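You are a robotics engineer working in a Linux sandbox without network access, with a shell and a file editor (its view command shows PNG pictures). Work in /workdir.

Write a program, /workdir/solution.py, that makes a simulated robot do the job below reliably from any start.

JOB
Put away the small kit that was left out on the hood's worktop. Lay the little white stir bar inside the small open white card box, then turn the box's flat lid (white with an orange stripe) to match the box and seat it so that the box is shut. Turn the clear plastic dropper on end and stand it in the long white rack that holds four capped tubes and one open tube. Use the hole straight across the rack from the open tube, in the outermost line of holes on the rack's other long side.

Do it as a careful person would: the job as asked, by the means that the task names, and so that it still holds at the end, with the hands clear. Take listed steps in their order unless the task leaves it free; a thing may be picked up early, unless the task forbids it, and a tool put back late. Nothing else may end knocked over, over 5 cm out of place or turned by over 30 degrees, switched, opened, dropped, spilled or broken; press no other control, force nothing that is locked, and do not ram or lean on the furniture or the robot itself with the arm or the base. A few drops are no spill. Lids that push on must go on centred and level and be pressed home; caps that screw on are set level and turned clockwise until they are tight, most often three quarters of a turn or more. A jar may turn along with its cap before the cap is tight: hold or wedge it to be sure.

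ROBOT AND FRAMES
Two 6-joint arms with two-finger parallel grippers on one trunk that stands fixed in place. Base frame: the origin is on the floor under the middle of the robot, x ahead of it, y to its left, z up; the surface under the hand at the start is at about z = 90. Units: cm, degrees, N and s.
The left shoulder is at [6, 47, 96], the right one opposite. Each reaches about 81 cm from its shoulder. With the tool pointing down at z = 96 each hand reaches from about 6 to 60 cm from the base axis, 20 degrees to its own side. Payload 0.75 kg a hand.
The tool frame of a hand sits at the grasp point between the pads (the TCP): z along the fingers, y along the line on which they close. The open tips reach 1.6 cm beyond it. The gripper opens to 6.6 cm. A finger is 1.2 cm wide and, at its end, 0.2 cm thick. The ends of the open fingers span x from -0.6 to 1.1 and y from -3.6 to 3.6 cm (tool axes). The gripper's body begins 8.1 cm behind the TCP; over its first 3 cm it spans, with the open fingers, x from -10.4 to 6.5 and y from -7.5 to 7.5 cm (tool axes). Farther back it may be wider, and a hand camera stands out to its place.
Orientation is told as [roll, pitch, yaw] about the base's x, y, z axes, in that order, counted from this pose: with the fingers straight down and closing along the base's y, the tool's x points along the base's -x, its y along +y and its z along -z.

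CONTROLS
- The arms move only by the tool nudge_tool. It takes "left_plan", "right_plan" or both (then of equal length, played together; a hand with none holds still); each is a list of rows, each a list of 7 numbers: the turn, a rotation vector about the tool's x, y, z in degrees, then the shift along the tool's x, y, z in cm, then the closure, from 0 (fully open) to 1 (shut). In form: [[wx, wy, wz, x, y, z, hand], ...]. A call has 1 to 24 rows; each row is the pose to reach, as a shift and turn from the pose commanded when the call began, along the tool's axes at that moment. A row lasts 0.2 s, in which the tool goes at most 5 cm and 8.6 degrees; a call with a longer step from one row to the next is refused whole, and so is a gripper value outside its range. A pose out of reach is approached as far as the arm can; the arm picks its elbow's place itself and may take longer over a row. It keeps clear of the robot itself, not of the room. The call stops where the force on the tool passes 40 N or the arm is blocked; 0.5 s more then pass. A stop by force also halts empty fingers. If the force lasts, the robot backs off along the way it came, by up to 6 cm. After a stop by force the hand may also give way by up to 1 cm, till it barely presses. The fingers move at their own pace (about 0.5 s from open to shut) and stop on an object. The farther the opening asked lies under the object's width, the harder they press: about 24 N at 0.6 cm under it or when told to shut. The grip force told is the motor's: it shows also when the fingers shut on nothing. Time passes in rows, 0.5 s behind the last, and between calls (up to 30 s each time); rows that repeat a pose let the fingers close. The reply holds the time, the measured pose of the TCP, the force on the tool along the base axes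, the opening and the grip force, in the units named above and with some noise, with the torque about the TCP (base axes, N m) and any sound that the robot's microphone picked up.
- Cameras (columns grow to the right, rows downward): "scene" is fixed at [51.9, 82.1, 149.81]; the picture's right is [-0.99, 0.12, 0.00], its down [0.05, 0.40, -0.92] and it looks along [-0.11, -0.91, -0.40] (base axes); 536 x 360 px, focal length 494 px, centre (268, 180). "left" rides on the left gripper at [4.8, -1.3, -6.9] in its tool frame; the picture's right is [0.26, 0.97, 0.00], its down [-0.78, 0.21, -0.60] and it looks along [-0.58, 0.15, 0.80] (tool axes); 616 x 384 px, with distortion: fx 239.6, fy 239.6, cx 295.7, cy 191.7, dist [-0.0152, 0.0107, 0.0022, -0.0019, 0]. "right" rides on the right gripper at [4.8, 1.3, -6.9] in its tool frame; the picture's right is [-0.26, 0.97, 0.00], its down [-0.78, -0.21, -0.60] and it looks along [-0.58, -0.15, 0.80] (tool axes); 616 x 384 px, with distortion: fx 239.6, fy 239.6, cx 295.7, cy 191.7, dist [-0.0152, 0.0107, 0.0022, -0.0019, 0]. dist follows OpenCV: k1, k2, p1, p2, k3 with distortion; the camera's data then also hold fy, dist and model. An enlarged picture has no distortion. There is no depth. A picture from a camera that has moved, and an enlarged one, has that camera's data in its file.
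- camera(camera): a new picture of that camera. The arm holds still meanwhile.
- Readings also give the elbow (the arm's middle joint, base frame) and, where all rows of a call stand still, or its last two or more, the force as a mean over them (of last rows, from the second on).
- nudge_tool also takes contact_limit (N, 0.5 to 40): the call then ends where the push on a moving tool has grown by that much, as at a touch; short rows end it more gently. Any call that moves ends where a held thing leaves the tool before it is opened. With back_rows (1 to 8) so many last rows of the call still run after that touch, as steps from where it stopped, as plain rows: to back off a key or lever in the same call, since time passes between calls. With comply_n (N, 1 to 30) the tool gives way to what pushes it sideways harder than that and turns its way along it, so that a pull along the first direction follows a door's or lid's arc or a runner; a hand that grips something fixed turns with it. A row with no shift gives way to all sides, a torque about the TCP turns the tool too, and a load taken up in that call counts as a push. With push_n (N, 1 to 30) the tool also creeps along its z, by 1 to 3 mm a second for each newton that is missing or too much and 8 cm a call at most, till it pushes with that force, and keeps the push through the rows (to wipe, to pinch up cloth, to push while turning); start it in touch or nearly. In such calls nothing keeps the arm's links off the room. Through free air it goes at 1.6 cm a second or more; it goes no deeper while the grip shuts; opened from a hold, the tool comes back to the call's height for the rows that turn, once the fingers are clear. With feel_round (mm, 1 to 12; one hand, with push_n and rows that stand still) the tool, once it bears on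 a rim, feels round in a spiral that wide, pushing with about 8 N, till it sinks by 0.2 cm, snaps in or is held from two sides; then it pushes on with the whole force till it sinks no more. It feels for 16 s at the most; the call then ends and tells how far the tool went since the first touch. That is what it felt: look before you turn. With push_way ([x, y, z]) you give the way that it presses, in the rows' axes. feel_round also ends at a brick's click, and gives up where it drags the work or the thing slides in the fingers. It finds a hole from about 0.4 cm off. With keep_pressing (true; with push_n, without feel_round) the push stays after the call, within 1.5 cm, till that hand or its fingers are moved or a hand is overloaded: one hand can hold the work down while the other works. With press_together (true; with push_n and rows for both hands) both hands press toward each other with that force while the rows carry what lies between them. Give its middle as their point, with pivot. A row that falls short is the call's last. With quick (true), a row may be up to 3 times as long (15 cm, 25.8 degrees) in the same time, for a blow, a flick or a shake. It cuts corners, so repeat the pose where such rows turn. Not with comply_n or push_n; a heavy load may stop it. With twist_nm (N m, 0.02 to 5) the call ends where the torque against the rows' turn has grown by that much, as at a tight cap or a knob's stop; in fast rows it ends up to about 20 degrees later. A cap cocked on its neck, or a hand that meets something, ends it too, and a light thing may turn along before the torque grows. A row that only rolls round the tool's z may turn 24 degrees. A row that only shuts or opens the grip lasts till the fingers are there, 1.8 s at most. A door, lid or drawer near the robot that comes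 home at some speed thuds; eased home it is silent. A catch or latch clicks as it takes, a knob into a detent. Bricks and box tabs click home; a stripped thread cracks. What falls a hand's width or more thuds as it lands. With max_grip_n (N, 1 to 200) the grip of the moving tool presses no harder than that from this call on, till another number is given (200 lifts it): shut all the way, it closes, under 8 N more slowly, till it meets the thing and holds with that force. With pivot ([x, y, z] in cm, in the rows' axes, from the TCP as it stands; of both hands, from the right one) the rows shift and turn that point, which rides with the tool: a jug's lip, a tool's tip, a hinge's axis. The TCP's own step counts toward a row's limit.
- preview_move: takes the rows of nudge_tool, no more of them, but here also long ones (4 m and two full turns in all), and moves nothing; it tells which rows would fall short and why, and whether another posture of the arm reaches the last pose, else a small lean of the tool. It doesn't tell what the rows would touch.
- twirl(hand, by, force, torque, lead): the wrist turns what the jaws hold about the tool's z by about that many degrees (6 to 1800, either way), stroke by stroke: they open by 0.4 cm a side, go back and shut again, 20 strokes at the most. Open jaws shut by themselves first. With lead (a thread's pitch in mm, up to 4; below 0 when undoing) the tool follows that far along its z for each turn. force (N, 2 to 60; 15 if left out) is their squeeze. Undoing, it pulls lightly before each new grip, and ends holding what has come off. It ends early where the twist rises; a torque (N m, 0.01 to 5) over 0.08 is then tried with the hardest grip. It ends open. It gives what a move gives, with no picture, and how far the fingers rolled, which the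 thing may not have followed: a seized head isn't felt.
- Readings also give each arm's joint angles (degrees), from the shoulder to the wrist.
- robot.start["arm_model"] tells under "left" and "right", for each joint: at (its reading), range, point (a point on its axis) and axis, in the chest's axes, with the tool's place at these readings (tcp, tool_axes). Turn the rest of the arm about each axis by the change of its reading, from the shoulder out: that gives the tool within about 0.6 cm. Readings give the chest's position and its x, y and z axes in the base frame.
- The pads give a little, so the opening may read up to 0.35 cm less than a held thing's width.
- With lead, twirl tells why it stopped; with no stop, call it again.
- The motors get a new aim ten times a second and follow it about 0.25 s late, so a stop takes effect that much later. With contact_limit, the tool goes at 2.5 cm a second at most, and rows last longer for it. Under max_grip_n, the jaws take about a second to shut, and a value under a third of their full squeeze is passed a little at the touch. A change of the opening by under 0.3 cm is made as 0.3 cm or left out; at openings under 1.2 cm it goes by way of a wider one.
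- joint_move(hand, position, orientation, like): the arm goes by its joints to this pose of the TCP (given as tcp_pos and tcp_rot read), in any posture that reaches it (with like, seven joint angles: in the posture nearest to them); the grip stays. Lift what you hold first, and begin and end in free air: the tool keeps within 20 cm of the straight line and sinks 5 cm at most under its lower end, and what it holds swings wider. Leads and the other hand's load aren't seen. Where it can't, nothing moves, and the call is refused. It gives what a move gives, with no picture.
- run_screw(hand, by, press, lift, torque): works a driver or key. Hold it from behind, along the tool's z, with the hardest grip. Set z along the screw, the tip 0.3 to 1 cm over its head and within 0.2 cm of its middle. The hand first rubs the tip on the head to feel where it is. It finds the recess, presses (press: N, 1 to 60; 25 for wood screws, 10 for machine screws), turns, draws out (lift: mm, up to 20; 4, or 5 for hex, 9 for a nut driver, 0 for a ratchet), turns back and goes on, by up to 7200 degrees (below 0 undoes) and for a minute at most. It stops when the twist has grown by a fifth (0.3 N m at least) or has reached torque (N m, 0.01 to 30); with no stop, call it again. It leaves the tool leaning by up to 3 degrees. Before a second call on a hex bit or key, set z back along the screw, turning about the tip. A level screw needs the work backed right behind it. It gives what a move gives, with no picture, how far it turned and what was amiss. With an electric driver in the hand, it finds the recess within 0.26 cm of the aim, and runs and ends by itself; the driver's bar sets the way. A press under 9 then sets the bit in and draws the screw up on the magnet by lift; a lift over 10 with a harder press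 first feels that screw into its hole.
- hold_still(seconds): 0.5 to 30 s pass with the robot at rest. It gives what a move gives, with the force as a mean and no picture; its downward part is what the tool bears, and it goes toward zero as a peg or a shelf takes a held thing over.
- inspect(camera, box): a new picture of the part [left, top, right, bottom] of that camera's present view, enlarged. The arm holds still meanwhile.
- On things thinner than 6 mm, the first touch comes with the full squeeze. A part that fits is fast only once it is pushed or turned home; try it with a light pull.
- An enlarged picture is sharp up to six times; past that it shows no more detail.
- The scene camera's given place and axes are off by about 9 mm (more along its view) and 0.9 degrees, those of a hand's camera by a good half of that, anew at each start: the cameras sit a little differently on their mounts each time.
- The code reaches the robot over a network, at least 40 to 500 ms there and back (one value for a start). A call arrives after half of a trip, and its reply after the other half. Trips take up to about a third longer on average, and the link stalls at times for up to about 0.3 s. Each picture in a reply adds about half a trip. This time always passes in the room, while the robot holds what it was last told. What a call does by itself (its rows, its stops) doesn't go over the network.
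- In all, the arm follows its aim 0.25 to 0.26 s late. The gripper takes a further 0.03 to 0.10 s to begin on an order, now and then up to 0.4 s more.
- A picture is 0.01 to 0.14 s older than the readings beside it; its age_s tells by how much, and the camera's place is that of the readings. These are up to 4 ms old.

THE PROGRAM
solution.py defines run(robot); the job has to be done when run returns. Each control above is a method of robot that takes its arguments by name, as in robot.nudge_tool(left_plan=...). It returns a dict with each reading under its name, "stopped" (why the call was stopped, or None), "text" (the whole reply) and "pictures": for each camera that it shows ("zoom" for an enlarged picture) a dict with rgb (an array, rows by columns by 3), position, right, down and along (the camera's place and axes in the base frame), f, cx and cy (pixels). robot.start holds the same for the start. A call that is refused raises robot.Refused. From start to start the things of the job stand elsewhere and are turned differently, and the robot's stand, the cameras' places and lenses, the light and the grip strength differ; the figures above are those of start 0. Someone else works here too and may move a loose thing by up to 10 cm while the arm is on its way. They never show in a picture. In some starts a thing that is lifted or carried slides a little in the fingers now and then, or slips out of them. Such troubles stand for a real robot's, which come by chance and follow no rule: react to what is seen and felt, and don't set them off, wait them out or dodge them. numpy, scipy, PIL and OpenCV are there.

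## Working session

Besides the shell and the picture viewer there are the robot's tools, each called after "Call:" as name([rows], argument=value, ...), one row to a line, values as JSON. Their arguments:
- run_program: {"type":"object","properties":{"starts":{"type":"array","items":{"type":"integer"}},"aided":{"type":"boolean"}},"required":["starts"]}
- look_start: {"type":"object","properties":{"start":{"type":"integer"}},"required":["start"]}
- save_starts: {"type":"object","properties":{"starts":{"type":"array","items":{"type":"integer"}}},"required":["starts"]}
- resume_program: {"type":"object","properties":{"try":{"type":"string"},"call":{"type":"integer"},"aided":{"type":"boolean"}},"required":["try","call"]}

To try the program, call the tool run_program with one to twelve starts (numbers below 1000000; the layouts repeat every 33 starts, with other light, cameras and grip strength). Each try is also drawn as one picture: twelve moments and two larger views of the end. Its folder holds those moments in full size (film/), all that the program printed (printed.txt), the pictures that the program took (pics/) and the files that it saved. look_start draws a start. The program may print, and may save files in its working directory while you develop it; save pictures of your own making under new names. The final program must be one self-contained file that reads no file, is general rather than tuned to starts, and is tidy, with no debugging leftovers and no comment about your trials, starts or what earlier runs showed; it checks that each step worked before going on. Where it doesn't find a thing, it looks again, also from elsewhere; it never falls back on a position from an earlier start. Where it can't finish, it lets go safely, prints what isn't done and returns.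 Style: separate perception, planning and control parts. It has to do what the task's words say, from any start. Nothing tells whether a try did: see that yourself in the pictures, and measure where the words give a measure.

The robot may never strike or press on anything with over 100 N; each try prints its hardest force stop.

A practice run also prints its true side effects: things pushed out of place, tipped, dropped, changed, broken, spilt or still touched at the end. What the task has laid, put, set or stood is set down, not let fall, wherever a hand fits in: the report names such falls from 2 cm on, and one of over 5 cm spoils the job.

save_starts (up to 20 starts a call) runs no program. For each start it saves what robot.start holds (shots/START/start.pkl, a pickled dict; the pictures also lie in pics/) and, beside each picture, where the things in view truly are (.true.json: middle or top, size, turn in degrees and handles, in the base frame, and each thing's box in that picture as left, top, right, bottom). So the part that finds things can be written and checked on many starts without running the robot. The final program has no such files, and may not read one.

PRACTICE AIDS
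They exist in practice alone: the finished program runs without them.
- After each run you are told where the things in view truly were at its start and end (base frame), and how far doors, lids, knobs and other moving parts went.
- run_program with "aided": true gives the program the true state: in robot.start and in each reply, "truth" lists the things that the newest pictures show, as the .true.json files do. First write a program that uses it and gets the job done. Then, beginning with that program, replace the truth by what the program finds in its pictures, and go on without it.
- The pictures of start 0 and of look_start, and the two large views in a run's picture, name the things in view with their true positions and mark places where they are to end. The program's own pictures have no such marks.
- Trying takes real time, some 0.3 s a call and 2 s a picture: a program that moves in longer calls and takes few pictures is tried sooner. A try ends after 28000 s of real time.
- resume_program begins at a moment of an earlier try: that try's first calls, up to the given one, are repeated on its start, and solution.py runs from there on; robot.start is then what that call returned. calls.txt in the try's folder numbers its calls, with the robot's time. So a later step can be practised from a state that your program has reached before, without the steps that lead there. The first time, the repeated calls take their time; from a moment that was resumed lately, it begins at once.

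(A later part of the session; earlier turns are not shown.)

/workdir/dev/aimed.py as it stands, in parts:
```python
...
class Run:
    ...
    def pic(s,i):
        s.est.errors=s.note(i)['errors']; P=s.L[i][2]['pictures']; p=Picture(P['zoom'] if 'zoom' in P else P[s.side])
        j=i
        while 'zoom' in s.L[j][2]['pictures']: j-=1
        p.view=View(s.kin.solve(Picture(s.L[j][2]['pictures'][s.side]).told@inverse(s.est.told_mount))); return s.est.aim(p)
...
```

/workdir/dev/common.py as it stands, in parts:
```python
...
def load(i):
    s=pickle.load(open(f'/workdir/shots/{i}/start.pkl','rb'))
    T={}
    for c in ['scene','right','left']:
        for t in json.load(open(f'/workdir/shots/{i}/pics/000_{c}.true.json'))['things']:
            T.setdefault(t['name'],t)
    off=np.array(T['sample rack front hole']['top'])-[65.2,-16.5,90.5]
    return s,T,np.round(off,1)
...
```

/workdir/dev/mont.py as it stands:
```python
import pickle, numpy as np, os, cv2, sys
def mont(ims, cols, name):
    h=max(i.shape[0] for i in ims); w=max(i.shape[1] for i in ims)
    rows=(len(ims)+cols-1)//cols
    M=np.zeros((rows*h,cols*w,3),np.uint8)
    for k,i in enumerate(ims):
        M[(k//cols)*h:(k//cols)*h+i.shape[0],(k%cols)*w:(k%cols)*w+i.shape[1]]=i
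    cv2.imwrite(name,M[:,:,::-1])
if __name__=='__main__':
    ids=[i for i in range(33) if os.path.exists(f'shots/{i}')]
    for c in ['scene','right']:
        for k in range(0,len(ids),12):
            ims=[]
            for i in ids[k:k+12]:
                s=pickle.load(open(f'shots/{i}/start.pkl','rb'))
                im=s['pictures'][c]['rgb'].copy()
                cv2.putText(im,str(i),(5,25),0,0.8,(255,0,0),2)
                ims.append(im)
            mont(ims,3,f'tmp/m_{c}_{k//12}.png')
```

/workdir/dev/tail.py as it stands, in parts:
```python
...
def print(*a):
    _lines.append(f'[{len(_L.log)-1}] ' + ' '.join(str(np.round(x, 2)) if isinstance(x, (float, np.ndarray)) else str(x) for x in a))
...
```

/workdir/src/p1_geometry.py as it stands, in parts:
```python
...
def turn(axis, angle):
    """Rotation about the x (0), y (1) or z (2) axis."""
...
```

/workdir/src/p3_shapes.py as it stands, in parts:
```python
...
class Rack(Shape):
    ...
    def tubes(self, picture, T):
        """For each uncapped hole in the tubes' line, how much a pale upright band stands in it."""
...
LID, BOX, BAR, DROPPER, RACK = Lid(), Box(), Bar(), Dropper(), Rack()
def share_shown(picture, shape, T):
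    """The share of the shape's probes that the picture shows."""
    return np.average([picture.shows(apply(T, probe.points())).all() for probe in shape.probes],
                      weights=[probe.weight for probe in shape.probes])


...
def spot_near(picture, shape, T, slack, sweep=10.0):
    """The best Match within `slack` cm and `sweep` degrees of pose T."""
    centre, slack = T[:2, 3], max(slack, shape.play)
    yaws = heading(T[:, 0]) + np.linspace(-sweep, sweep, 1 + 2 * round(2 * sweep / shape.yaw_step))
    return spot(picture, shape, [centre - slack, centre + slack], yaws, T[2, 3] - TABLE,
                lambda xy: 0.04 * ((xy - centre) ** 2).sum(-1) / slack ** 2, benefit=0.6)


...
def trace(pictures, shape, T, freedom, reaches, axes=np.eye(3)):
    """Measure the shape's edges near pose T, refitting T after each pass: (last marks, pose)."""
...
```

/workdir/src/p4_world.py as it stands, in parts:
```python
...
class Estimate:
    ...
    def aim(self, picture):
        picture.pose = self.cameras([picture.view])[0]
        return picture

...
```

```bash
cd /workdir; cat dev/build.py dev/tail.py dev/rep.py dev/ev.py dev/lp.py dev/aimed.py dev/ed.py dev/lib.py dev/viz.py dev/inject.py; df -h /workdir | tail -1
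```

```text
import glob,sys
parts=[open(f).read().strip('\n') for f in sorted(glob.glob('/workdir/src/p*.py'))]
s='\n\n\n'.join(parts)+'\n'
if 'final' not in sys.argv: s+='\n\n'+open('/workdir/dev/tail.py').read()+'def FORCE_DRAG(): return False\n'
for a in sys.argv[1:]:
    if a.endswith('.py'): s+=open('/workdir/dev/'+a).read()
    if '=' in a: s+=a+'\n'
open('/workdir/solution.py','w').write(s); compile(s,'solution.py','exec'); print(len(s.splitlines()),'lines')
import pickle, time, traceback
np.set_printoptions(suppress=True, linewidth=170, precision=2)
_run = run
class _Log:
    def __init__(s, robot): s.r = robot; s.log = [('start', {}, robot.start)]; s.Refused = robot.Refused; s.start = robot.start; s.notes = []; s.truth = {}
    def __getattr__(s, n):
        def f(**k):
            r = getattr(s.r, n)(**k); s.log.append((n, k, r))
            for t in r.get('truth', []) or []: s.truth[t['name']] = t
            return r
        return f
_L = None
_lines = []
def print(*a):
    _lines.append(f'[{len(_L.log)-1}] ' + ' '.join(str(np.round(x, 2)) if isinstance(x, (float, np.ndarray)) else str(x) for x in a))
def _wrap(cls, name, after=None):
    f = getattr(cls, name)
    def g(self, *a, **k):
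        if after is None: print('>', name, *[getattr(x, 'name', type(x).__name__) for x in a])
        r = f(self, *a, **k)
        if after: after(self, a, r)
        return r
    setattr(cls, name, g)
def _note(job, a, r):
    w = job.world
    _L.notes.append(dict(call=len(_L.log)-1, errors=job.arm.estimate.errors.copy(), stays={s.name: t.pose.copy() for s, t in w.stays.items()}, hood=w.hood.pose,
                         load=job.load and (job.load.shape.name, job.load.pose), tool=job.arm.tool, side=job.arm.side))
def _obs(job, a, r): _note(job, a, r); print('  observe', a[0].name, r, 'missing', [s.name for s in job.world.missing])
for _n in ('pick', 'set_down', 'let_go', 'press_home', 'study', 'fold'): _wrap(Job, _n)
_wrap(Job, 'observe', _obs); _wrap(Job, 'watch_load', _note)
_wrap(World, 'put', lambda w, a, r: print('  world.put', a[0].name, a[1][:3, 3], heading(a[1][:, 0])))
_wrap(World, 'lose', lambda w, a, r: print('  world.lose', a[0].name))
def run(robot):
    global _L
    import builtins
    _L = _Log(robot); t0 = time.process_time()
    try: _run(_L)
    except Exception: print(traceback.format_exc()); builtins.print(traceback.format_exc()[-400:])
    finally:
        pickle.dump(_L.log, open('log.pkl', 'wb')); pickle.dump(_L.notes, open('notes.pkl', 'wb')); open('trace.txt', 'w').write('\n'.join(_lines) + '\n')
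        builtins.print('\n'.join(l[:150] for l in _lines if l.split('] ', 1)[1][:1].isupper())[-500:], f'cpu {time.process_time()-t0:.0f}s calls {len(_L.log)}')
# compact report of runs: python rep.py 015 [-v]
import sys,glob,pickle,re,numpy as np
for d in sorted(glob.glob(f'/workdir/runs/{sys.argv[1]}_start*'),key=lambda d:int(d.split('start')[1])):
    if len(sys.argv)>2 and d.split('start')[1] not in sys.argv[2:]: continue
    try: L=pickle.load(open(d+'/log.pkl','rb'))
    except Exception as e: print(d,'no log'); continue
    T={}
    for n,k,r in L:
        for t in r.get('truth',[]) or []: T[t['name']]=t
    tr=open(d+'/trace.txt').read().split('\n')
    out=d.split('/')[-1]
    if T:
        c=lambda n:np.array(T[n].get('centre',T[n].get('top')))
        b=T['indicator paper box']; out+=f" bar {(c('stir bar')-c('indicator paper box')).round(1)} lid {(c('box lid')-c('indicator paper box')).round(1)} {(T['box lid']['yaw']-b['yaw']+90)%180-90:.0f}"
        out+=f" drp {(c('dropper')-c('sample rack front hole')).round(1)} tilt {T['dropper']['tilt']}"
    print(out,'rim',[l.split()[-1] for l in tr if '] rim' in l],'picks',len([l for l in tr if '> pick' in l]),'lose',[l.split('lose ')[1] for l in tr if 'world.lose' in l])
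    for l in tr:
        if re.match(r'\[\d+\] [A-Z]',l) or 'Trouble' in l or 'Error' in l: print('    ',l[:170])
# events with the truth of lid and box beside them: python dev/ev.py RUN first last [names]
import sys,pickle,re,numpy as np
run,a,b=sys.argv[1],int(sys.argv[2]),int(sys.argv[3]); names=sys.argv[4:] or ['box lid','indicator paper box']
L=pickle.load(open(f'/workdir/runs/{run}/log.pkl','rb'))
T={};TT=[]
for n,k,r in L:
    T={**T,**{t['name']:t for t in r.get('truth',[]) or []}}; TT.append(T)
last=None
for l in open(f'/workdir/runs/{run}/trace.txt'):
    m=re.match(r'\[(\d+)\] (.*)',l)
    if not m or not a<=int(m[1])<=b or re.match(r'travel|> set|  observe \S+ ?\S* True',m[2]): continue
    t=TT[int(m[1])]; s=' '.join(f"|{t[n].get('centre',t[n].get('top'))} y{t[n]['yaw']:.0f} t{t[n].get('tilt')}" for n in names if n in t)
    print(f'[{m[1]}]',m[2][:95],s if s!=last else ''); last=s
# pictures from a log: python dev/lp.py RUN cols idx...
import sys,pickle,cv2,numpy as np
sys.path.insert(0,'/workdir/dev')
from mont import mont
L=pickle.load(open(f'/workdir/runs/{sys.argv[1]}/log.pkl','rb'))
ims=[]
for i in sys.argv[3:]:
    i=next(j for j in range(int(i),len(L)) if L[j][2].get('pictures')); P=L[i][2]['pictures']; k=L[i][1].get('camera')
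    p=P['zoom'] if 'zoom' in P else P[k] if k in P else list(P.values())[0]
    im=p['rgb'].copy(); cv2.putText(im,str(i),(5,18),0,0.6,(255,0,0),2); ims.append(im)
mont(ims,int(sys.argv[2]),'/workdir/tmp/a.png')
# rebuild aimed pictures of a run from its log and notes
from lib import *
class Run:
    def __init__(s,run):
        s.L=loadlog(run); s.N=pickle.load(open(f'/workdir/runs/{run}/notes.pkl','rb')); st=s.L[0][2]
        s.side=s.N[0].get('side','right'); s.kin=Kinematics(st,s.side)
        s.est=Estimate(s.kin,inverse(read_pose(st,s.side))@Picture(st['pictures'][s.side]).told,Picture(st['pictures']['scene']).told)
        s.trace=open(f'/workdir/runs/{run}/trace.txt').read()
    def note(s,i): return ([n for n in s.N if n['call']<=i] or s.N[:1])[-1]
    def pic(s,i):
        s.est.errors=s.note(i)['errors']; P=s.L[i][2]['pictures']; p=Picture(P['zoom'] if 'zoom' in P else P[s.side])
        j=i
        while 'zoom' in s.L[j][2]['pictures']: j-=1
        p.view=View(s.kin.solve(Picture(s.L[j][2]['pictures'][s.side]).told@inverse(s.est.told_mount))); return s.est.aim(p)
    def tool(s,p): return p.pose@inverse(s.est.mount())
    def truth(s,i):
        T={}
        for n,k,r in s.L[:i+1]: T.update({t['name']:t for t in r.get('truth',[]) or []})
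        return T
def sub(f,a,b,n=1):
    s=open(f).read(); assert s.count(a)>=1,(f,a); open(f,'w').write(s.replace(a,b) if n==0 else s.replace(a,b,n))
def between(f,a,b,new):
    s=open(f).read(); i=s.index(a); j=s.index(b,i) if b else len(s); open(f,'w').write(s[:i]+new+s[j:])
p1,p2,p3,p4,p5,p6,p7=['/workdir/src/'+n for n in('p1_geometry.py','p2_picture.py','p3_shapes.py','p4_world.py','p5_planning.py','p6_control.py','p7_job.py')]
import glob, pickle, os, sys, json, time
sys.path.insert(0,'/workdir/dev')
for _f in sorted(glob.glob('/workdir/src/p*.py')):
    exec(compile(open(_f).read(),_f,'exec'),globals())
np.set_printoptions(suppress=True,linewidth=170,precision=2)
from mont import mont
def loadlog(run): return pickle.load(open(f'/workdir/runs/{run}/log.pkl','rb'))
def FORCE_DRAG(): return False
from lib import *
def draw(pic,items,k=1.0,gamma=1.0):
    """items: (shape,T,marks,label)"""
    im=cv2.resize((255*(pic.rgb/255)**gamma).astype(np.uint8),None,fx=k,fy=k,interpolation=cv2.INTER_CUBIC)
    P=lambda uv:tuple(np.rint(((uv+.5)*k-.5)*16).astype(int).tolist())
    for shape,T,marks,label in items:
        if T is None: continue
        for e in shape.edges(apply(inverse(T),pic.eye)):
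            e=e.moved(T); a,b=pic.project(e.start),pic.project(e.end)
            if min(a.min(),b.min())>-900: cv2.line(im,P(a),P(b),(255,0,255),1,cv2.LINE_AA,4)
        if marks is not None:
            for uv in pic.pixel(marks.seen): cv2.circle(im,P(uv),32,(0,160,0),-1,cv2.LINE_AA,4)
        u=pic.project(T[:3,3])*k
        if label: cv2.putText(im,label,(int(u[0])+8,int(u[1])+20),0,0.45,(200,0,0),1,cv2.LINE_AA)
    return im
def truthpose(t): return flat(t['centre'][0],t['centre'][1],t['yaw'])
NAMES={'lid':'box lid','box':'indicator paper box','stir bar':'stir bar','dropper':'dropper'}
# ---- stress test: drops are injected at random moments of a carry
_INJ = dict(lid=3, drag=1)
_job = None
_init = Job.__init__
def _new(self, robot):
    global _job, _rng
    _job = self; _rng = np.random.default_rng(int(abs(robot.start['right_tcp_pos'][1]) * 1000) + 7); _init(self, robot)
Job.__init__ = _new
def FORCE_DRAG():
    if _INJ.get('drag', 0) and LID in _job.world.handled:
        _INJ['drag'] -= 1; return True
    return False
_call = Arm.call
def _icall(self, control, **k):
    ld = _job.load; key = self.side + '_plan'
    if control == 'nudge_tool' and ld and _INJ.get(ld.shape.name, 0) and self.closure == 1.0 and self.opening > 0.5 * ld.width and np.abs(np.array(k[key])[:, :6]).max() > 0.01:
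        rows = k[key]; here = self.tool @ ld.pose
        for i, r in enumerate(rows):
            T = self.tool @ pose(from_rotvec(r[:3]), r[3:6]) @ ld.pose
            near = BOX in _job.world.stays and 1.5 < np.linalg.norm((T - _job.world.pose(BOX))[:2, 3]) < 5.5
            if T[2, 3] > TABLE + 1.5 and _rng.random() < (0.3 if near else 0.025):
                _INJ[ld.shape.name] -= 1
                _call(self, control, **{key: rows[:i + 1] + [r[:6] + [1 - (ld.width + 0.8) / 6.6]] * 2})
                _call(self, control, **{key: [[0] * 6 + [1.0]] * 4})
                self.command = self.kinematics.forward(self.read + self.friction.lead(0))
                raise Trouble('INJECTED drop at %s' % (T[:3, 3] - (_job.world.pose(BOX)[:3, 3] if BOX in _job.world.stays else 0)).round(1))
    _call(self, control, **k)
Arm.call = _icall
/dev/vda        252G  5.3G   76G   7% /
```

```bash
cd /workdir; python dev/rep.py 027; ls runs/027_start32; cat runs/027_start32/trace.txt | grep -n "RACK\|rack" | head -30
```

```text
027_start0 bar [-0.1 -0.1 -0.4] lid [0.  0.  1.6] 0 drp [0.4 0.5 7.8] tilt 85 rim ['-0.20623052'] picks 4 lose []
027_start3 bar [-0.1  0.  -0.4] lid [0.  0.  1.6] 0 drp [0.4 0.6 7.8] tilt 85 rim ['0.1236214'] picks 3 lose []
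027_start19 bar [-0.2  0.  -0.5] lid [ 0.2 -0.4  1.5] 1 drp [0.4 0.6 7.8] tilt 85 rim ['0.5621609'] picks 3 lose []
027_start21 bar [-0.8 -6.8 -0.8] lid [-0.4 -0.2  1.5] 1 drp [0.5 0.6 7.8] tilt 84 rim ['0.460637'] picks 6 lose ['box', 'lid', 'lid']
     [109] Trying again: a move was cut short (stopped in row 13 (right hand): the held thing left the tool; the commanded pose is now the measured one).
     [147] Trying again: a move was cut short (stopped in row 9 (right hand): the held thing left the tool; the commanded pose is now the measured one).
     [150] Trying again: the lid has left the fingers.
027_start22 bar [ 0.   0.4 -0.4] lid [0.  0.  1.6] -1 drp [0.5 0.6 7.8] tilt 84 rim ['-0.37047514'] picks 5 lose ['box']
027_start24 bar [ 0.  -0.1 -0.4] lid [0.  0.  1.6] 0 drp [0.4 0.6 7.8] tilt 85 rim ['0.8825707', '0.050330203'] picks 5 lose []
     [154] Trying again: the lid has not taken hold.
027_start26 bar [ 0.1  0.2 -0.4] lid [0.  0.  1.6] 0 drp [0.5 0.7 7.7] tilt 86 rim ['-0.1140338'] picks 4 lose []
027_start27 bar [-0.1 -0.1 -0.4] lid [0.  0.  1.6] 1 drp [2.3 0.6 7.8] tilt 84 rim ['None', '0.899814', 'None', '0.8832121', 'None', 'None', '0.9002854', '-0.323788'] picks 6 lose ['lid']
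     [104] Trying again: a move was cut short (stopped in row 17 (right hand): the held thing left the tool; the commanded pose is now the measured one).
     [107] Trying again: the lid has left the fingers.
     [153] Trying again: the lid has not taken hold.
     [180] Trying again: the lid has not taken hold.
     [209] Trying again: the lid has not taken hold.
027_start29 bar [-0.1  0.  -0.4] lid [0.  0.  1.6] 0 drp [0.5 0.4 7.8] tilt 84 rim ['-0.0335864'] picks 4 lose ['box', 'lid']
     [101] Drag [-2.   -3.46  0.  ]
027_start30 bar [ 0.2  0.  -0.4] lid [0.  0.  1.6] 1 drp [0.4 0.5 7.8] tilt 85 rim ['None', 'None', '0.026659628'] picks 5 lose ['stir bar', 'box']
     [83] Trying again: the stir bar is not in the box.
027_start31 bar [ 0.1 -0.1 -0.5] lid [0.  0.  1.5] -1 drp [0.4 0.5 7.8] tilt 85 rim ['-0.07210248'] picks 5 lose []
027_start32 bar [ 0.   0.1 -0.4] lid [0.  0.  1.6] 0 drp [ 0.3 -8.8  7.7] tilt 87 rim ['-0.17664185'] picks 3 lose []
calls.txt
film
film.png
log.pkl
notes.pkl
pics
printed.txt
solution.py
trace.txt
9:[15]   world.put rack [63.43 40.94 90.  ] -90.0
13:[15] > study rack
15:[19]   observe rack True missing []
16:[19] > study rack
18:[23]   observe rack True missing []
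83:[142]   observe rack False missing []
84:[142] > study rack
86:[146]   observe rack True missing []
88:[149]   observe rack False missing []
```

```bash
cd /workdir; python dev/lp.py 027_start32 3 10 18 19 22 23 141 145 146 148; python dev/ev.py 027_start32 0 30 'sample rack' 'sample rack front hole'; python dev/ev.py 027_start32 130 200 'sample rack' 'sample rack front hole' dropper
```

```text
[2] > fold |[60.2, 38.5, 90.5] y-92 tNone
[15]   world.put lid [36.91 50.42 90.  ] -90.0 |[63.1, 39.3, 92.6] y-92 t0 |[60.2, 38.5, 90.5] y-92 tNone
[15]   world.put rack [63.43 40.94 90.  ] -90.0 
[15]   world.put box [40.9  40.85 90.  ] 8.0 
[15]   world.put dropper [49.51 36.47 90.  ] -95.0 
[15]   world.put stir bar [38.28 30.76 90.  ] 111.0 
[15] > study rack 
[19] > study rack 
[23] > study dropper 
[26]   world.put dropper [49.58 37.19 90.  ] -92.96 
[26] > study lid 
[30] > study box 
[136] touch 0.14 [-0.1  -0.04 -0.14  0.43  0.36 -0.41] |[63.1, 39.3, 92.6] y-92 t0 |[60.2, 38.5, 90.5] y-92 tNone |[48.9, 35.7, 90.7] y-95 t0
[137] width 0.65 |[63.1, 39.3, 92.6] y-92 t0 |[60.2, 38.5, 90.5] y-92 tNone |[48.7, 35.7, 90.7] y-93 t1
[139] held [-0.    0.01  0.   -0.   -0.   -0.88] [0.45 0.37] |[63.1, 39.3, 92.6] y-92 t0 |[60.2, 38.5, 90.5] y-92 tNone |[48.8, 35.7, 92.8] y-93 t1
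[142]   observe rack False missing [] |[63.1, 39.3, 92.6] y-92 t0 |[60.2, 38.5, 90.5] y-92 tNone |[56.9, 26.8, 103.6] y-168 t87
[142] > study rack 
[149]   observe rack False missing [] |[63.1, 39.3, 92.6] y-92 t0 |[60.2, 38.5, 90.5] y-92 tNone |[60.1, 29.5, 104.1] y-172 t87
[160] above [ 0.03 -0.02 -0.63 -0.11 -0.07  0.09] |[63.1, 39.3, 92.6] y-92 t0 |[60.2, 38.5, 90.5] y-92 tNone |[60.1, 29.5, 98.8] y-178 t87
[164] touch 0.08 [-0.12  0.09 -0.08  0.36  0.17 -0.14] |[63.2, 39.5, 92.6] y-91 t0 |[60.3, 38.6, 90.5] y-91 tNone |[60.6, 29.8, 98.2] y-172 t87
[164] > let_go InRack ndarray 
[177] > fold |[63.2, 39.4, 92.6] y-91 t0 |[60.3, 38.6, 90.5] y-91 tNone |[60.6, 29.8, 98.2] y-163 t87
```

View /workdir/tmp/a.png

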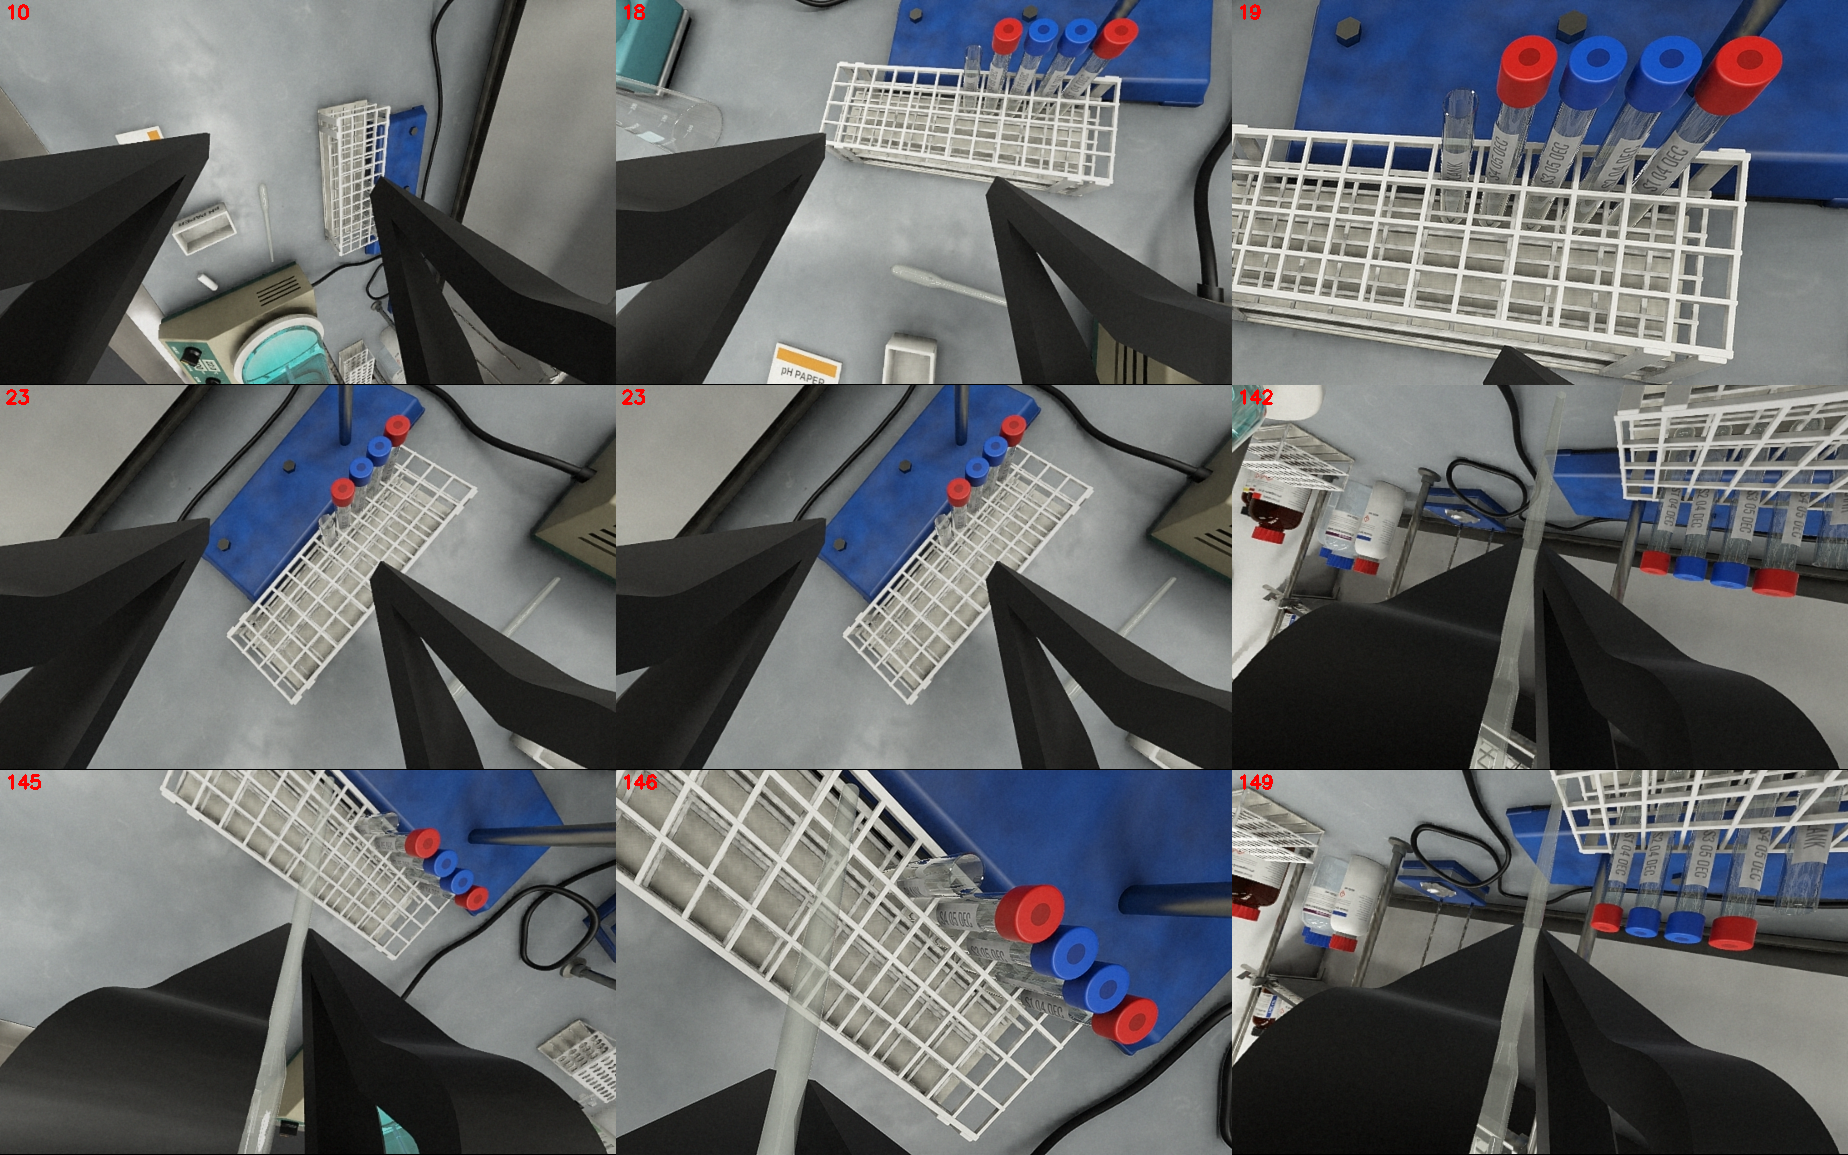

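```bash
cd /workdir; cat > /tmp/t.py <<'E'
from aimed import *
import glob
# hole relative to the rack in all layouts
for d in sorted(glob.glob('/workdir/shots/*'),key=lambda d:int(d.split('/')[-1])):
    T={}
    for f in glob.glob(d+'/pics/*.true.json')+glob.glob(d+'/*.true.json'):
        j=json.load(open(f)); 
        for t in (j if isinstance(j,list) else j.get('things',[])): T[t['name']]=t
    if 'sample rack' in T and 'sample rack front hole' in T:
        r,h=T['sample rack'],T['sample rack front hole']
        c=lambda t:np.array(t.get('centre',t.get('top')))
        print(d.split('/')[-1],(turn(2,-r['yaw'])@(c(h)-c(r))).round(1),r['yaw'],end=' | ')
E
cd dev; PYTHONPATH=. python /tmp/t.py; ls ../shots | wc -l; ls ../runs | wc -l; ls ../runs | cut -c1-3 | uniq -c | tr '\n' ' '
```

```text
32
68
      1 003       1 004       3 005       3 006       2 007       1 008       1 009       1 010       1 011       1 012       1 013       1 014       4 015       1 016       1 017      10 018      12 019       1 020       1 021       1 022       1 023       1 024       3 025       3 026      12 027 Traceback (most recent call last):
  File "/tmp/t.py", line 1, in <module>
    from aimed import *
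  File "/workdir/dev/aimed.py", line 2, in <module>
    from lib import *
  File "/workdir/dev/lib.py", line 4, in <module>
    exec(compile(open(_f).read(),_f,'exec'),globals())
    ~~~~^^^^^^^^^^^^^^^^^^^^^^^^^^^^^^^^^^^^^^^^^^^^^^
  File "/workdir/src/p0_head.py", line 4, in <module>
    import cv2
ModuleNotFoundError: No module named 'cv2'
```

```bash
cd /workdir; echo $PYTHONPATH; ls shots/0 shots/0/pics 2>/dev/null; cat > dev/x <<'E'
#!/bin/bash
# run a scratch script with the dev modules on the path
cd /workdir/dev; PYTHONPATH=.:$PYTHONPATH python "$@"
E
chmod +x dev/x; dev/x /tmp/t.py
```

```text
shots/0:
pics
start.pkl

shots/0/pics:
000_left.json
000_left.png
000_left.true.json
000_right.json
000_right.png
000_right.true.json
000_scene.json
000_scene.png
000_scene.true.json
1 [ 0.9 -2.9 -2.1] -92.0 | 8 [ 0.9 -2.9 -2.1] -92.0 | 9 [ 0.9 -2.9 -2.1] -92.0 | 22 [ 0.9 -2.9 -2.1] -92.0 | 
```

```bash
cd /workdir; cat > /tmp/t.py <<'E'
from aimed import *
import glob
seen=set()
for d in sorted(glob.glob('/workdir/runs/0*')):
    s=int(d.split('start')[1])%33
    if s in seen or not os.path.exists(d+'/log.pkl'): continue
    try: L=pickle.load(open(d+'/log.pkl','rb'))
    except Exception: continue
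    T={}
    for n,k,r in L[:60]:
        for t in r.get('truth',[]) or []: T.setdefault(t['name'],t)
    if 'sample rack' in T and 'sample rack front hole' in T:
        seen.add(s)
        r,h=T['sample rack'],T['sample rack front hole']
        c=lambda t:np.array(t.get('centre',t.get('top')))
        print(s,(turn(2,-r['yaw'])@(c(h)-c(r))).round(1),r['yaw'],end=' | ')
E
dev/x /tmp/t.py
```

```text
0 [ 0.9 -2.9 -2.1] -92.0 | 12 [ 0.9 -2.9 -2.1] -92.0 | 15 [ 0.9 -2.9 -2.1] -92.0 | 6 [ 0.9 -2.9 -2.1] -92.0 | 32 [ 0.9 -2.9 -2.1] -92.0 | 8 [ 0.9 -2.9 -2.1] -92.0 | 1 [ 0.9 -2.9 -2.1] -92.0 | 16 [ 0.9 -2.9 -2.1] -92.0 | 14 [ 0.9 -2.9 -2.1] -92.0 | 25 [ 0.9 -2.9 -2.1] -92.0 | 4 [ 0.9 -2.9 -2.1] -92.0 | 10 [ 0.9 -2.9 -2.1] -92.0 | 11 [ 0.9 -2.9 -2.1] -92.0 | 2 [ 0.9 -2.9 -2.1] -92.0 | 3 [ 0.9 -2.9 -2.1] -92.0 | 5 [ 0.9 -2.9 -2.1] -92.0 | 7 [ 0.9 -2.9 -2.1] -92.0 | 9 [ 0.9 -2.9 -2.1] -92.0 | 13 [ 0.9 -2.9 -2.1] -92.0 | 17 [ 0.9 -2.9 -2.1] -92.0 | 18 [ 0.9 -2.9 -2.1] -92.0 | 19 [ 0.9 -2.9 -2.1] -92.0 | 20 [ 0.9 -2.9 -2.1] -92.0 | 21 [ 0.9 -2.9 -2.1] -92.0 | 22 [ 0.9 -2.9 -2.1] -92.0 | 23 [ 0.9 -2.9 -2.1] -92.0 | 24 [ 0.9 -2.9 -2.1] -92.0 | 26 [ 0.9 -2.9 -2.1] -92.0 | 27 [ 0.9 -2.9 -2.1] -92.0 | 29 [ 0.9 -2.9 -2.1] -92.0 | 30 [ 0.9 -2.9 -2.1] -92.0 | 31 [ 0.9 -2.9 -2.1] -92.0 | 
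```

```bash
cd /workdir; cat > /tmp/t.py <<'E'
from aimed import *
import glob
for d in sorted(glob.glob('/workdir/runs/01[89]*')+glob.glob('/workdir/runs/027*')):
    run=d.split('/')[-1]
    try: R=Run(run)
    except Exception as e: continue
    out=[]
    for i,(n,k,r) in enumerate(R.L):
        if i<3 or not r.get('pictures') or n not in('camera','inspect') or k.get('camera')=='scene': continue
        nt=([x for x in R.N if x['call']>=i] or R.N[-1:])[0]
        if 'rack' not in nt['stays']: continue
        p=R.pic(i); R.est.errors=nt['errors']; R.est.aim(p); T=nt['stays']['rack']
        if share_shown(p,RACK,T)<0.9: continue
        m=spot_near(p,RACK,T,1.2)
        if m.score<RACK.sure or m.seen<0.9: continue
        _,T=trace([p],RACK,m.pose,[.4,.4,.12,.7,.7,3],(0.35,0.2,0.15))
        v=RACK.tubes(p,T)
        if v.any(): o=np.delete(v,6); out.append(f'{i}:{v[6]:.2f}/{o.max():.2f}@{np.delete(np.arange(12),6)[o.argmax()]}')
    print(run,*out)
E
dev/x /tmp/t.py
```

```text
018_start0 17:0.77/0.00@0 21:0.85/0.00@0 22:0.71/0.01@5 25:0.58/0.31@11 26:0.17/0.00@0 257:-0.67/0.20@11
018_start10
018_start11 15:0.00/0.00@0 17:0.01/0.00@0 18:0.00/0.00@0 21:0.53/0.00@0 22:0.36/0.05@11
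018_start16 14:0.80/0.00@0 16:0.60/0.00@0 19:0.73/0.00@0 20:0.65/0.00@0 23:0.79/0.00@0
018_start2 14:0.77/0.00@7 16:0.57/0.00@0 18:0.04/0.00@0 187:-0.10/0.14@11
018_start25 11:0.78/0.00@7 16:0.00/0.00@0 18:0.04/0.00@0 19:-0.04/0.00@0 270:-0.58/0.18@11 271:-0.80/0.27@11
018_start3
018_start5 191:0.53/0.00@0
018_start7 15:0.65/0.06@11 17:0.48/0.26@11 18:0.20/0.00@0 21:0.81/0.00@0 22:0.70/0.01@5
018_start9 11:0.72/0.00@7 20:0.00/0.00@0 126:-0.18/0.00@0 226:0.63/0.00@0
019_start12 18:0.73/0.00@0 21:0.64/0.00@0 227:0.59/0.08@4
019_start13 15:0.20/0.13@11 17:0.16/0.00@0 18:0.18/0.00@0 21:0.74/0.00@0 22:0.69/0.00@0 218:-0.65/0.34@11
019_start15 13:0.70/0.00@7 16:0.62/0.00@0 18:0.45/0.28@11 19:0.22/0.10@11 21:0.75/0.00@0 22:0.70/0.00@0 209:0.58/0.26@4
019_start17 11:0.84/0.00@7 16:0.30/0.09@0 18:0.55/0.00@0 19:0.49/0.00@0 22:0.09/0.00@0 23:0.00/0.00@0 181:-0.07/0.00@0
019_start18 20:0.88/0.00@0 231:0.81/0.01@4
019_start19 17:0.60/0.08@11 19:0.61/0.36@11 20:0.20/0.25@11 22:0.74/0.00@0 96:0.73/0.00@7 123:0.87/0.00@0 145:0.84/0.00@0 192:0.86/0.00@0
019_start20 9:0.76/0.00@7 14:0.61/0.00@0 16:-0.02/0.00@0 19:0.71/0.00@0 184:0.78/0.57@4
019_start21 16:0.60/0.00@0 18:0.62/0.23@11 21:0.87/0.00@0
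019_start22 18:0.70/0.00@0 157:0.42/0.00@0 201:0.62/0.00@0
019_start23 11:0.76/0.00@7 16:0.23/0.00@0 18:0.00/0.00@0 19:0.00/0.00@0 23:0.72/0.00@0 207:0.59/0.32@4
019_start6 17:0.36/0.01@0 19:0.80/0.00@0 20:0.75/0.00@0 22:0.67/0.00@0 23:0.54/0.00@0 59:0.85/0.00@0 65:0.81/0.00@0 90:0.73/0.00@0
019_start8 16:0.28/0.00@0 22:0.00/0.00@0 160:0.00/0.00@0 170:0.64/0.00@0 171:0.48/0.00@0 267:0.68/0.00@0
027_start0 16:0.71/0.00@0 20:0.80/0.00@0 21:0.70/0.03@5 24:0.63/0.35@11 25:0.18/0.00@0
027_start19 17:0.61/0.17@11 19:0.55/0.29@11 20:0.19/0.28@11 22:0.76/0.00@0 185:0.65/0.08@11 187:0.80/0.00@0
027_start21 16:0.62/0.00@0 18:0.59/0.22@11 21:0.89/0.00@0
027_start22 18:0.71/0.00@0
027_start24 15:0.56/0.11@11 18:0.63/0.00@0 19:0.59/0.00@0 21:0.71/0.00@0 271:-0.39/0.09@11 273:-0.54/0.00@0
027_start26 21:0.65/0.00@0 22:0.65/0.00@0 205:0.46/0.03@11
027_start27 19:0.28/0.26@11 21:0.54/0.00@0 22:0.52/0.00@0 27:0.66/0.00@0
027_start29 17:0.62/0.25@11 20:0.71/0.00@0 22:0.85/0.00@0 267:0.75/0.00@0
027_start3 15:0.02/0.00@0 17:0.61/0.00@0 18:0.61/0.00@0 22:0.24/0.15@11 191:-0.45/0.18@11
027_start30 16:0.56/0.03@11 18:0.73/0.00@0 21:0.81/0.07@11 97:0.81/0.00@0 99:0.79/0.00@0
027_start31 21:0.00/0.00@0
027_start32 15:-0.06/0.00@0 18:0.13/0.41@11 19:0.06/0.35@11
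```

```bash
cd /workdir; python dev/ev.py 027_start21 28 100 'stir bar' 'indicator paper box'; grep -n "observe" runs/027_start21/trace.txt | head -30
```

```text
[30] > study box |[41.4, -15.2, 90.5] y-55 t0 |[56.0, -13.7, 91.3] y-7 t0
[33] > pick stir bar InBox 
[49] touch 0.08 [-0.01 -0.03 -0.08 -0.12  0.3  -0.05] |[41.4, -15.2, 90.5] y-55 t0 |[56.1, -7.9, 91.3] y-5 t0
[50] width 0.92 |[41.5, -15.1, 90.5] y-56 t2 |[56.1, -7.9, 91.3] y-5 t0
[54]   observe box False missing [] |[53.7, -17.3, 95.8] y-10 t10 |[56.1, -7.9, 91.3] y-5 t0
[54] > study box 
[58]   observe box False missing [] |[49.3, -15.6, 93.7] y120 t12 |[56.1, -7.9, 91.3] y-5 t0
[62]   observe box False missing [] |[55.8, -13.9, 94.6] y-9 t10 |[56.1, -7.9, 91.3] y-5 t0
[71] above [-0.    0.    0.06 -0.09  0.02  0.15] |[55.8, -13.7, 91.8] y-9 t11 |[56.1, -7.9, 91.3] y-5 t0
[71] touch 0.0 [-0.    0.    0.06 -0.09  0.02  0.15] 
[71] > let_go InBox ndarray 
[74] > study box |[55.7, -14.5, 90.5] y-17 t112 |[56.1, -7.9, 91.3] y-5 t0
[77]   world.lose box 
[77]   observe box False missing ['box'] 
[77] > study box 
[81]   world.put box [55.82 -7.33 90.  ] 175.0 
[86] > pick lid OnBox 
15:[19]   observe rack True missing []
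18:[22]   observe rack True missing []
21:[25]   observe dropper True missing []
24:[30]   observe lid True missing []
27:[33]   observe box True missing []
30:[37]   observe stir bar True missing []
32:[41]   observe stir bar True missing []
37:[54]   observe box False missing []
40:[58]   observe box False missing []
42:[62]   observe box False missing []
49:[77]   observe box False missing ['box']
55:[85]   observe box True missing []
58:[90]   observe lid True missing []
60:[94]   observe lid True missing []
74:[120]   observe lid True missing []
76:[124]   observe lid True missing []
83:[141]   observe box False missing []
86:[145]   observe box True missing []
99:[160]   observe lid True missing []
101:[164]   observe lid True missing []
116:[201]   observe lid True missing []
119:[205]   observe dropper True missing []
121:[209]   observe dropper True missing []
133:[237]   observe dropper True missing []
135:[240]   observe dropper True missing []
141:[255]   observe rack True missing []
143:[258]   observe rack False missing []
```

```bash
cd /workdir; python dev/lp.py 027_start21 3 53 54 57 58 61 62 76 77 84 85 86
```

```text
(no output)
```

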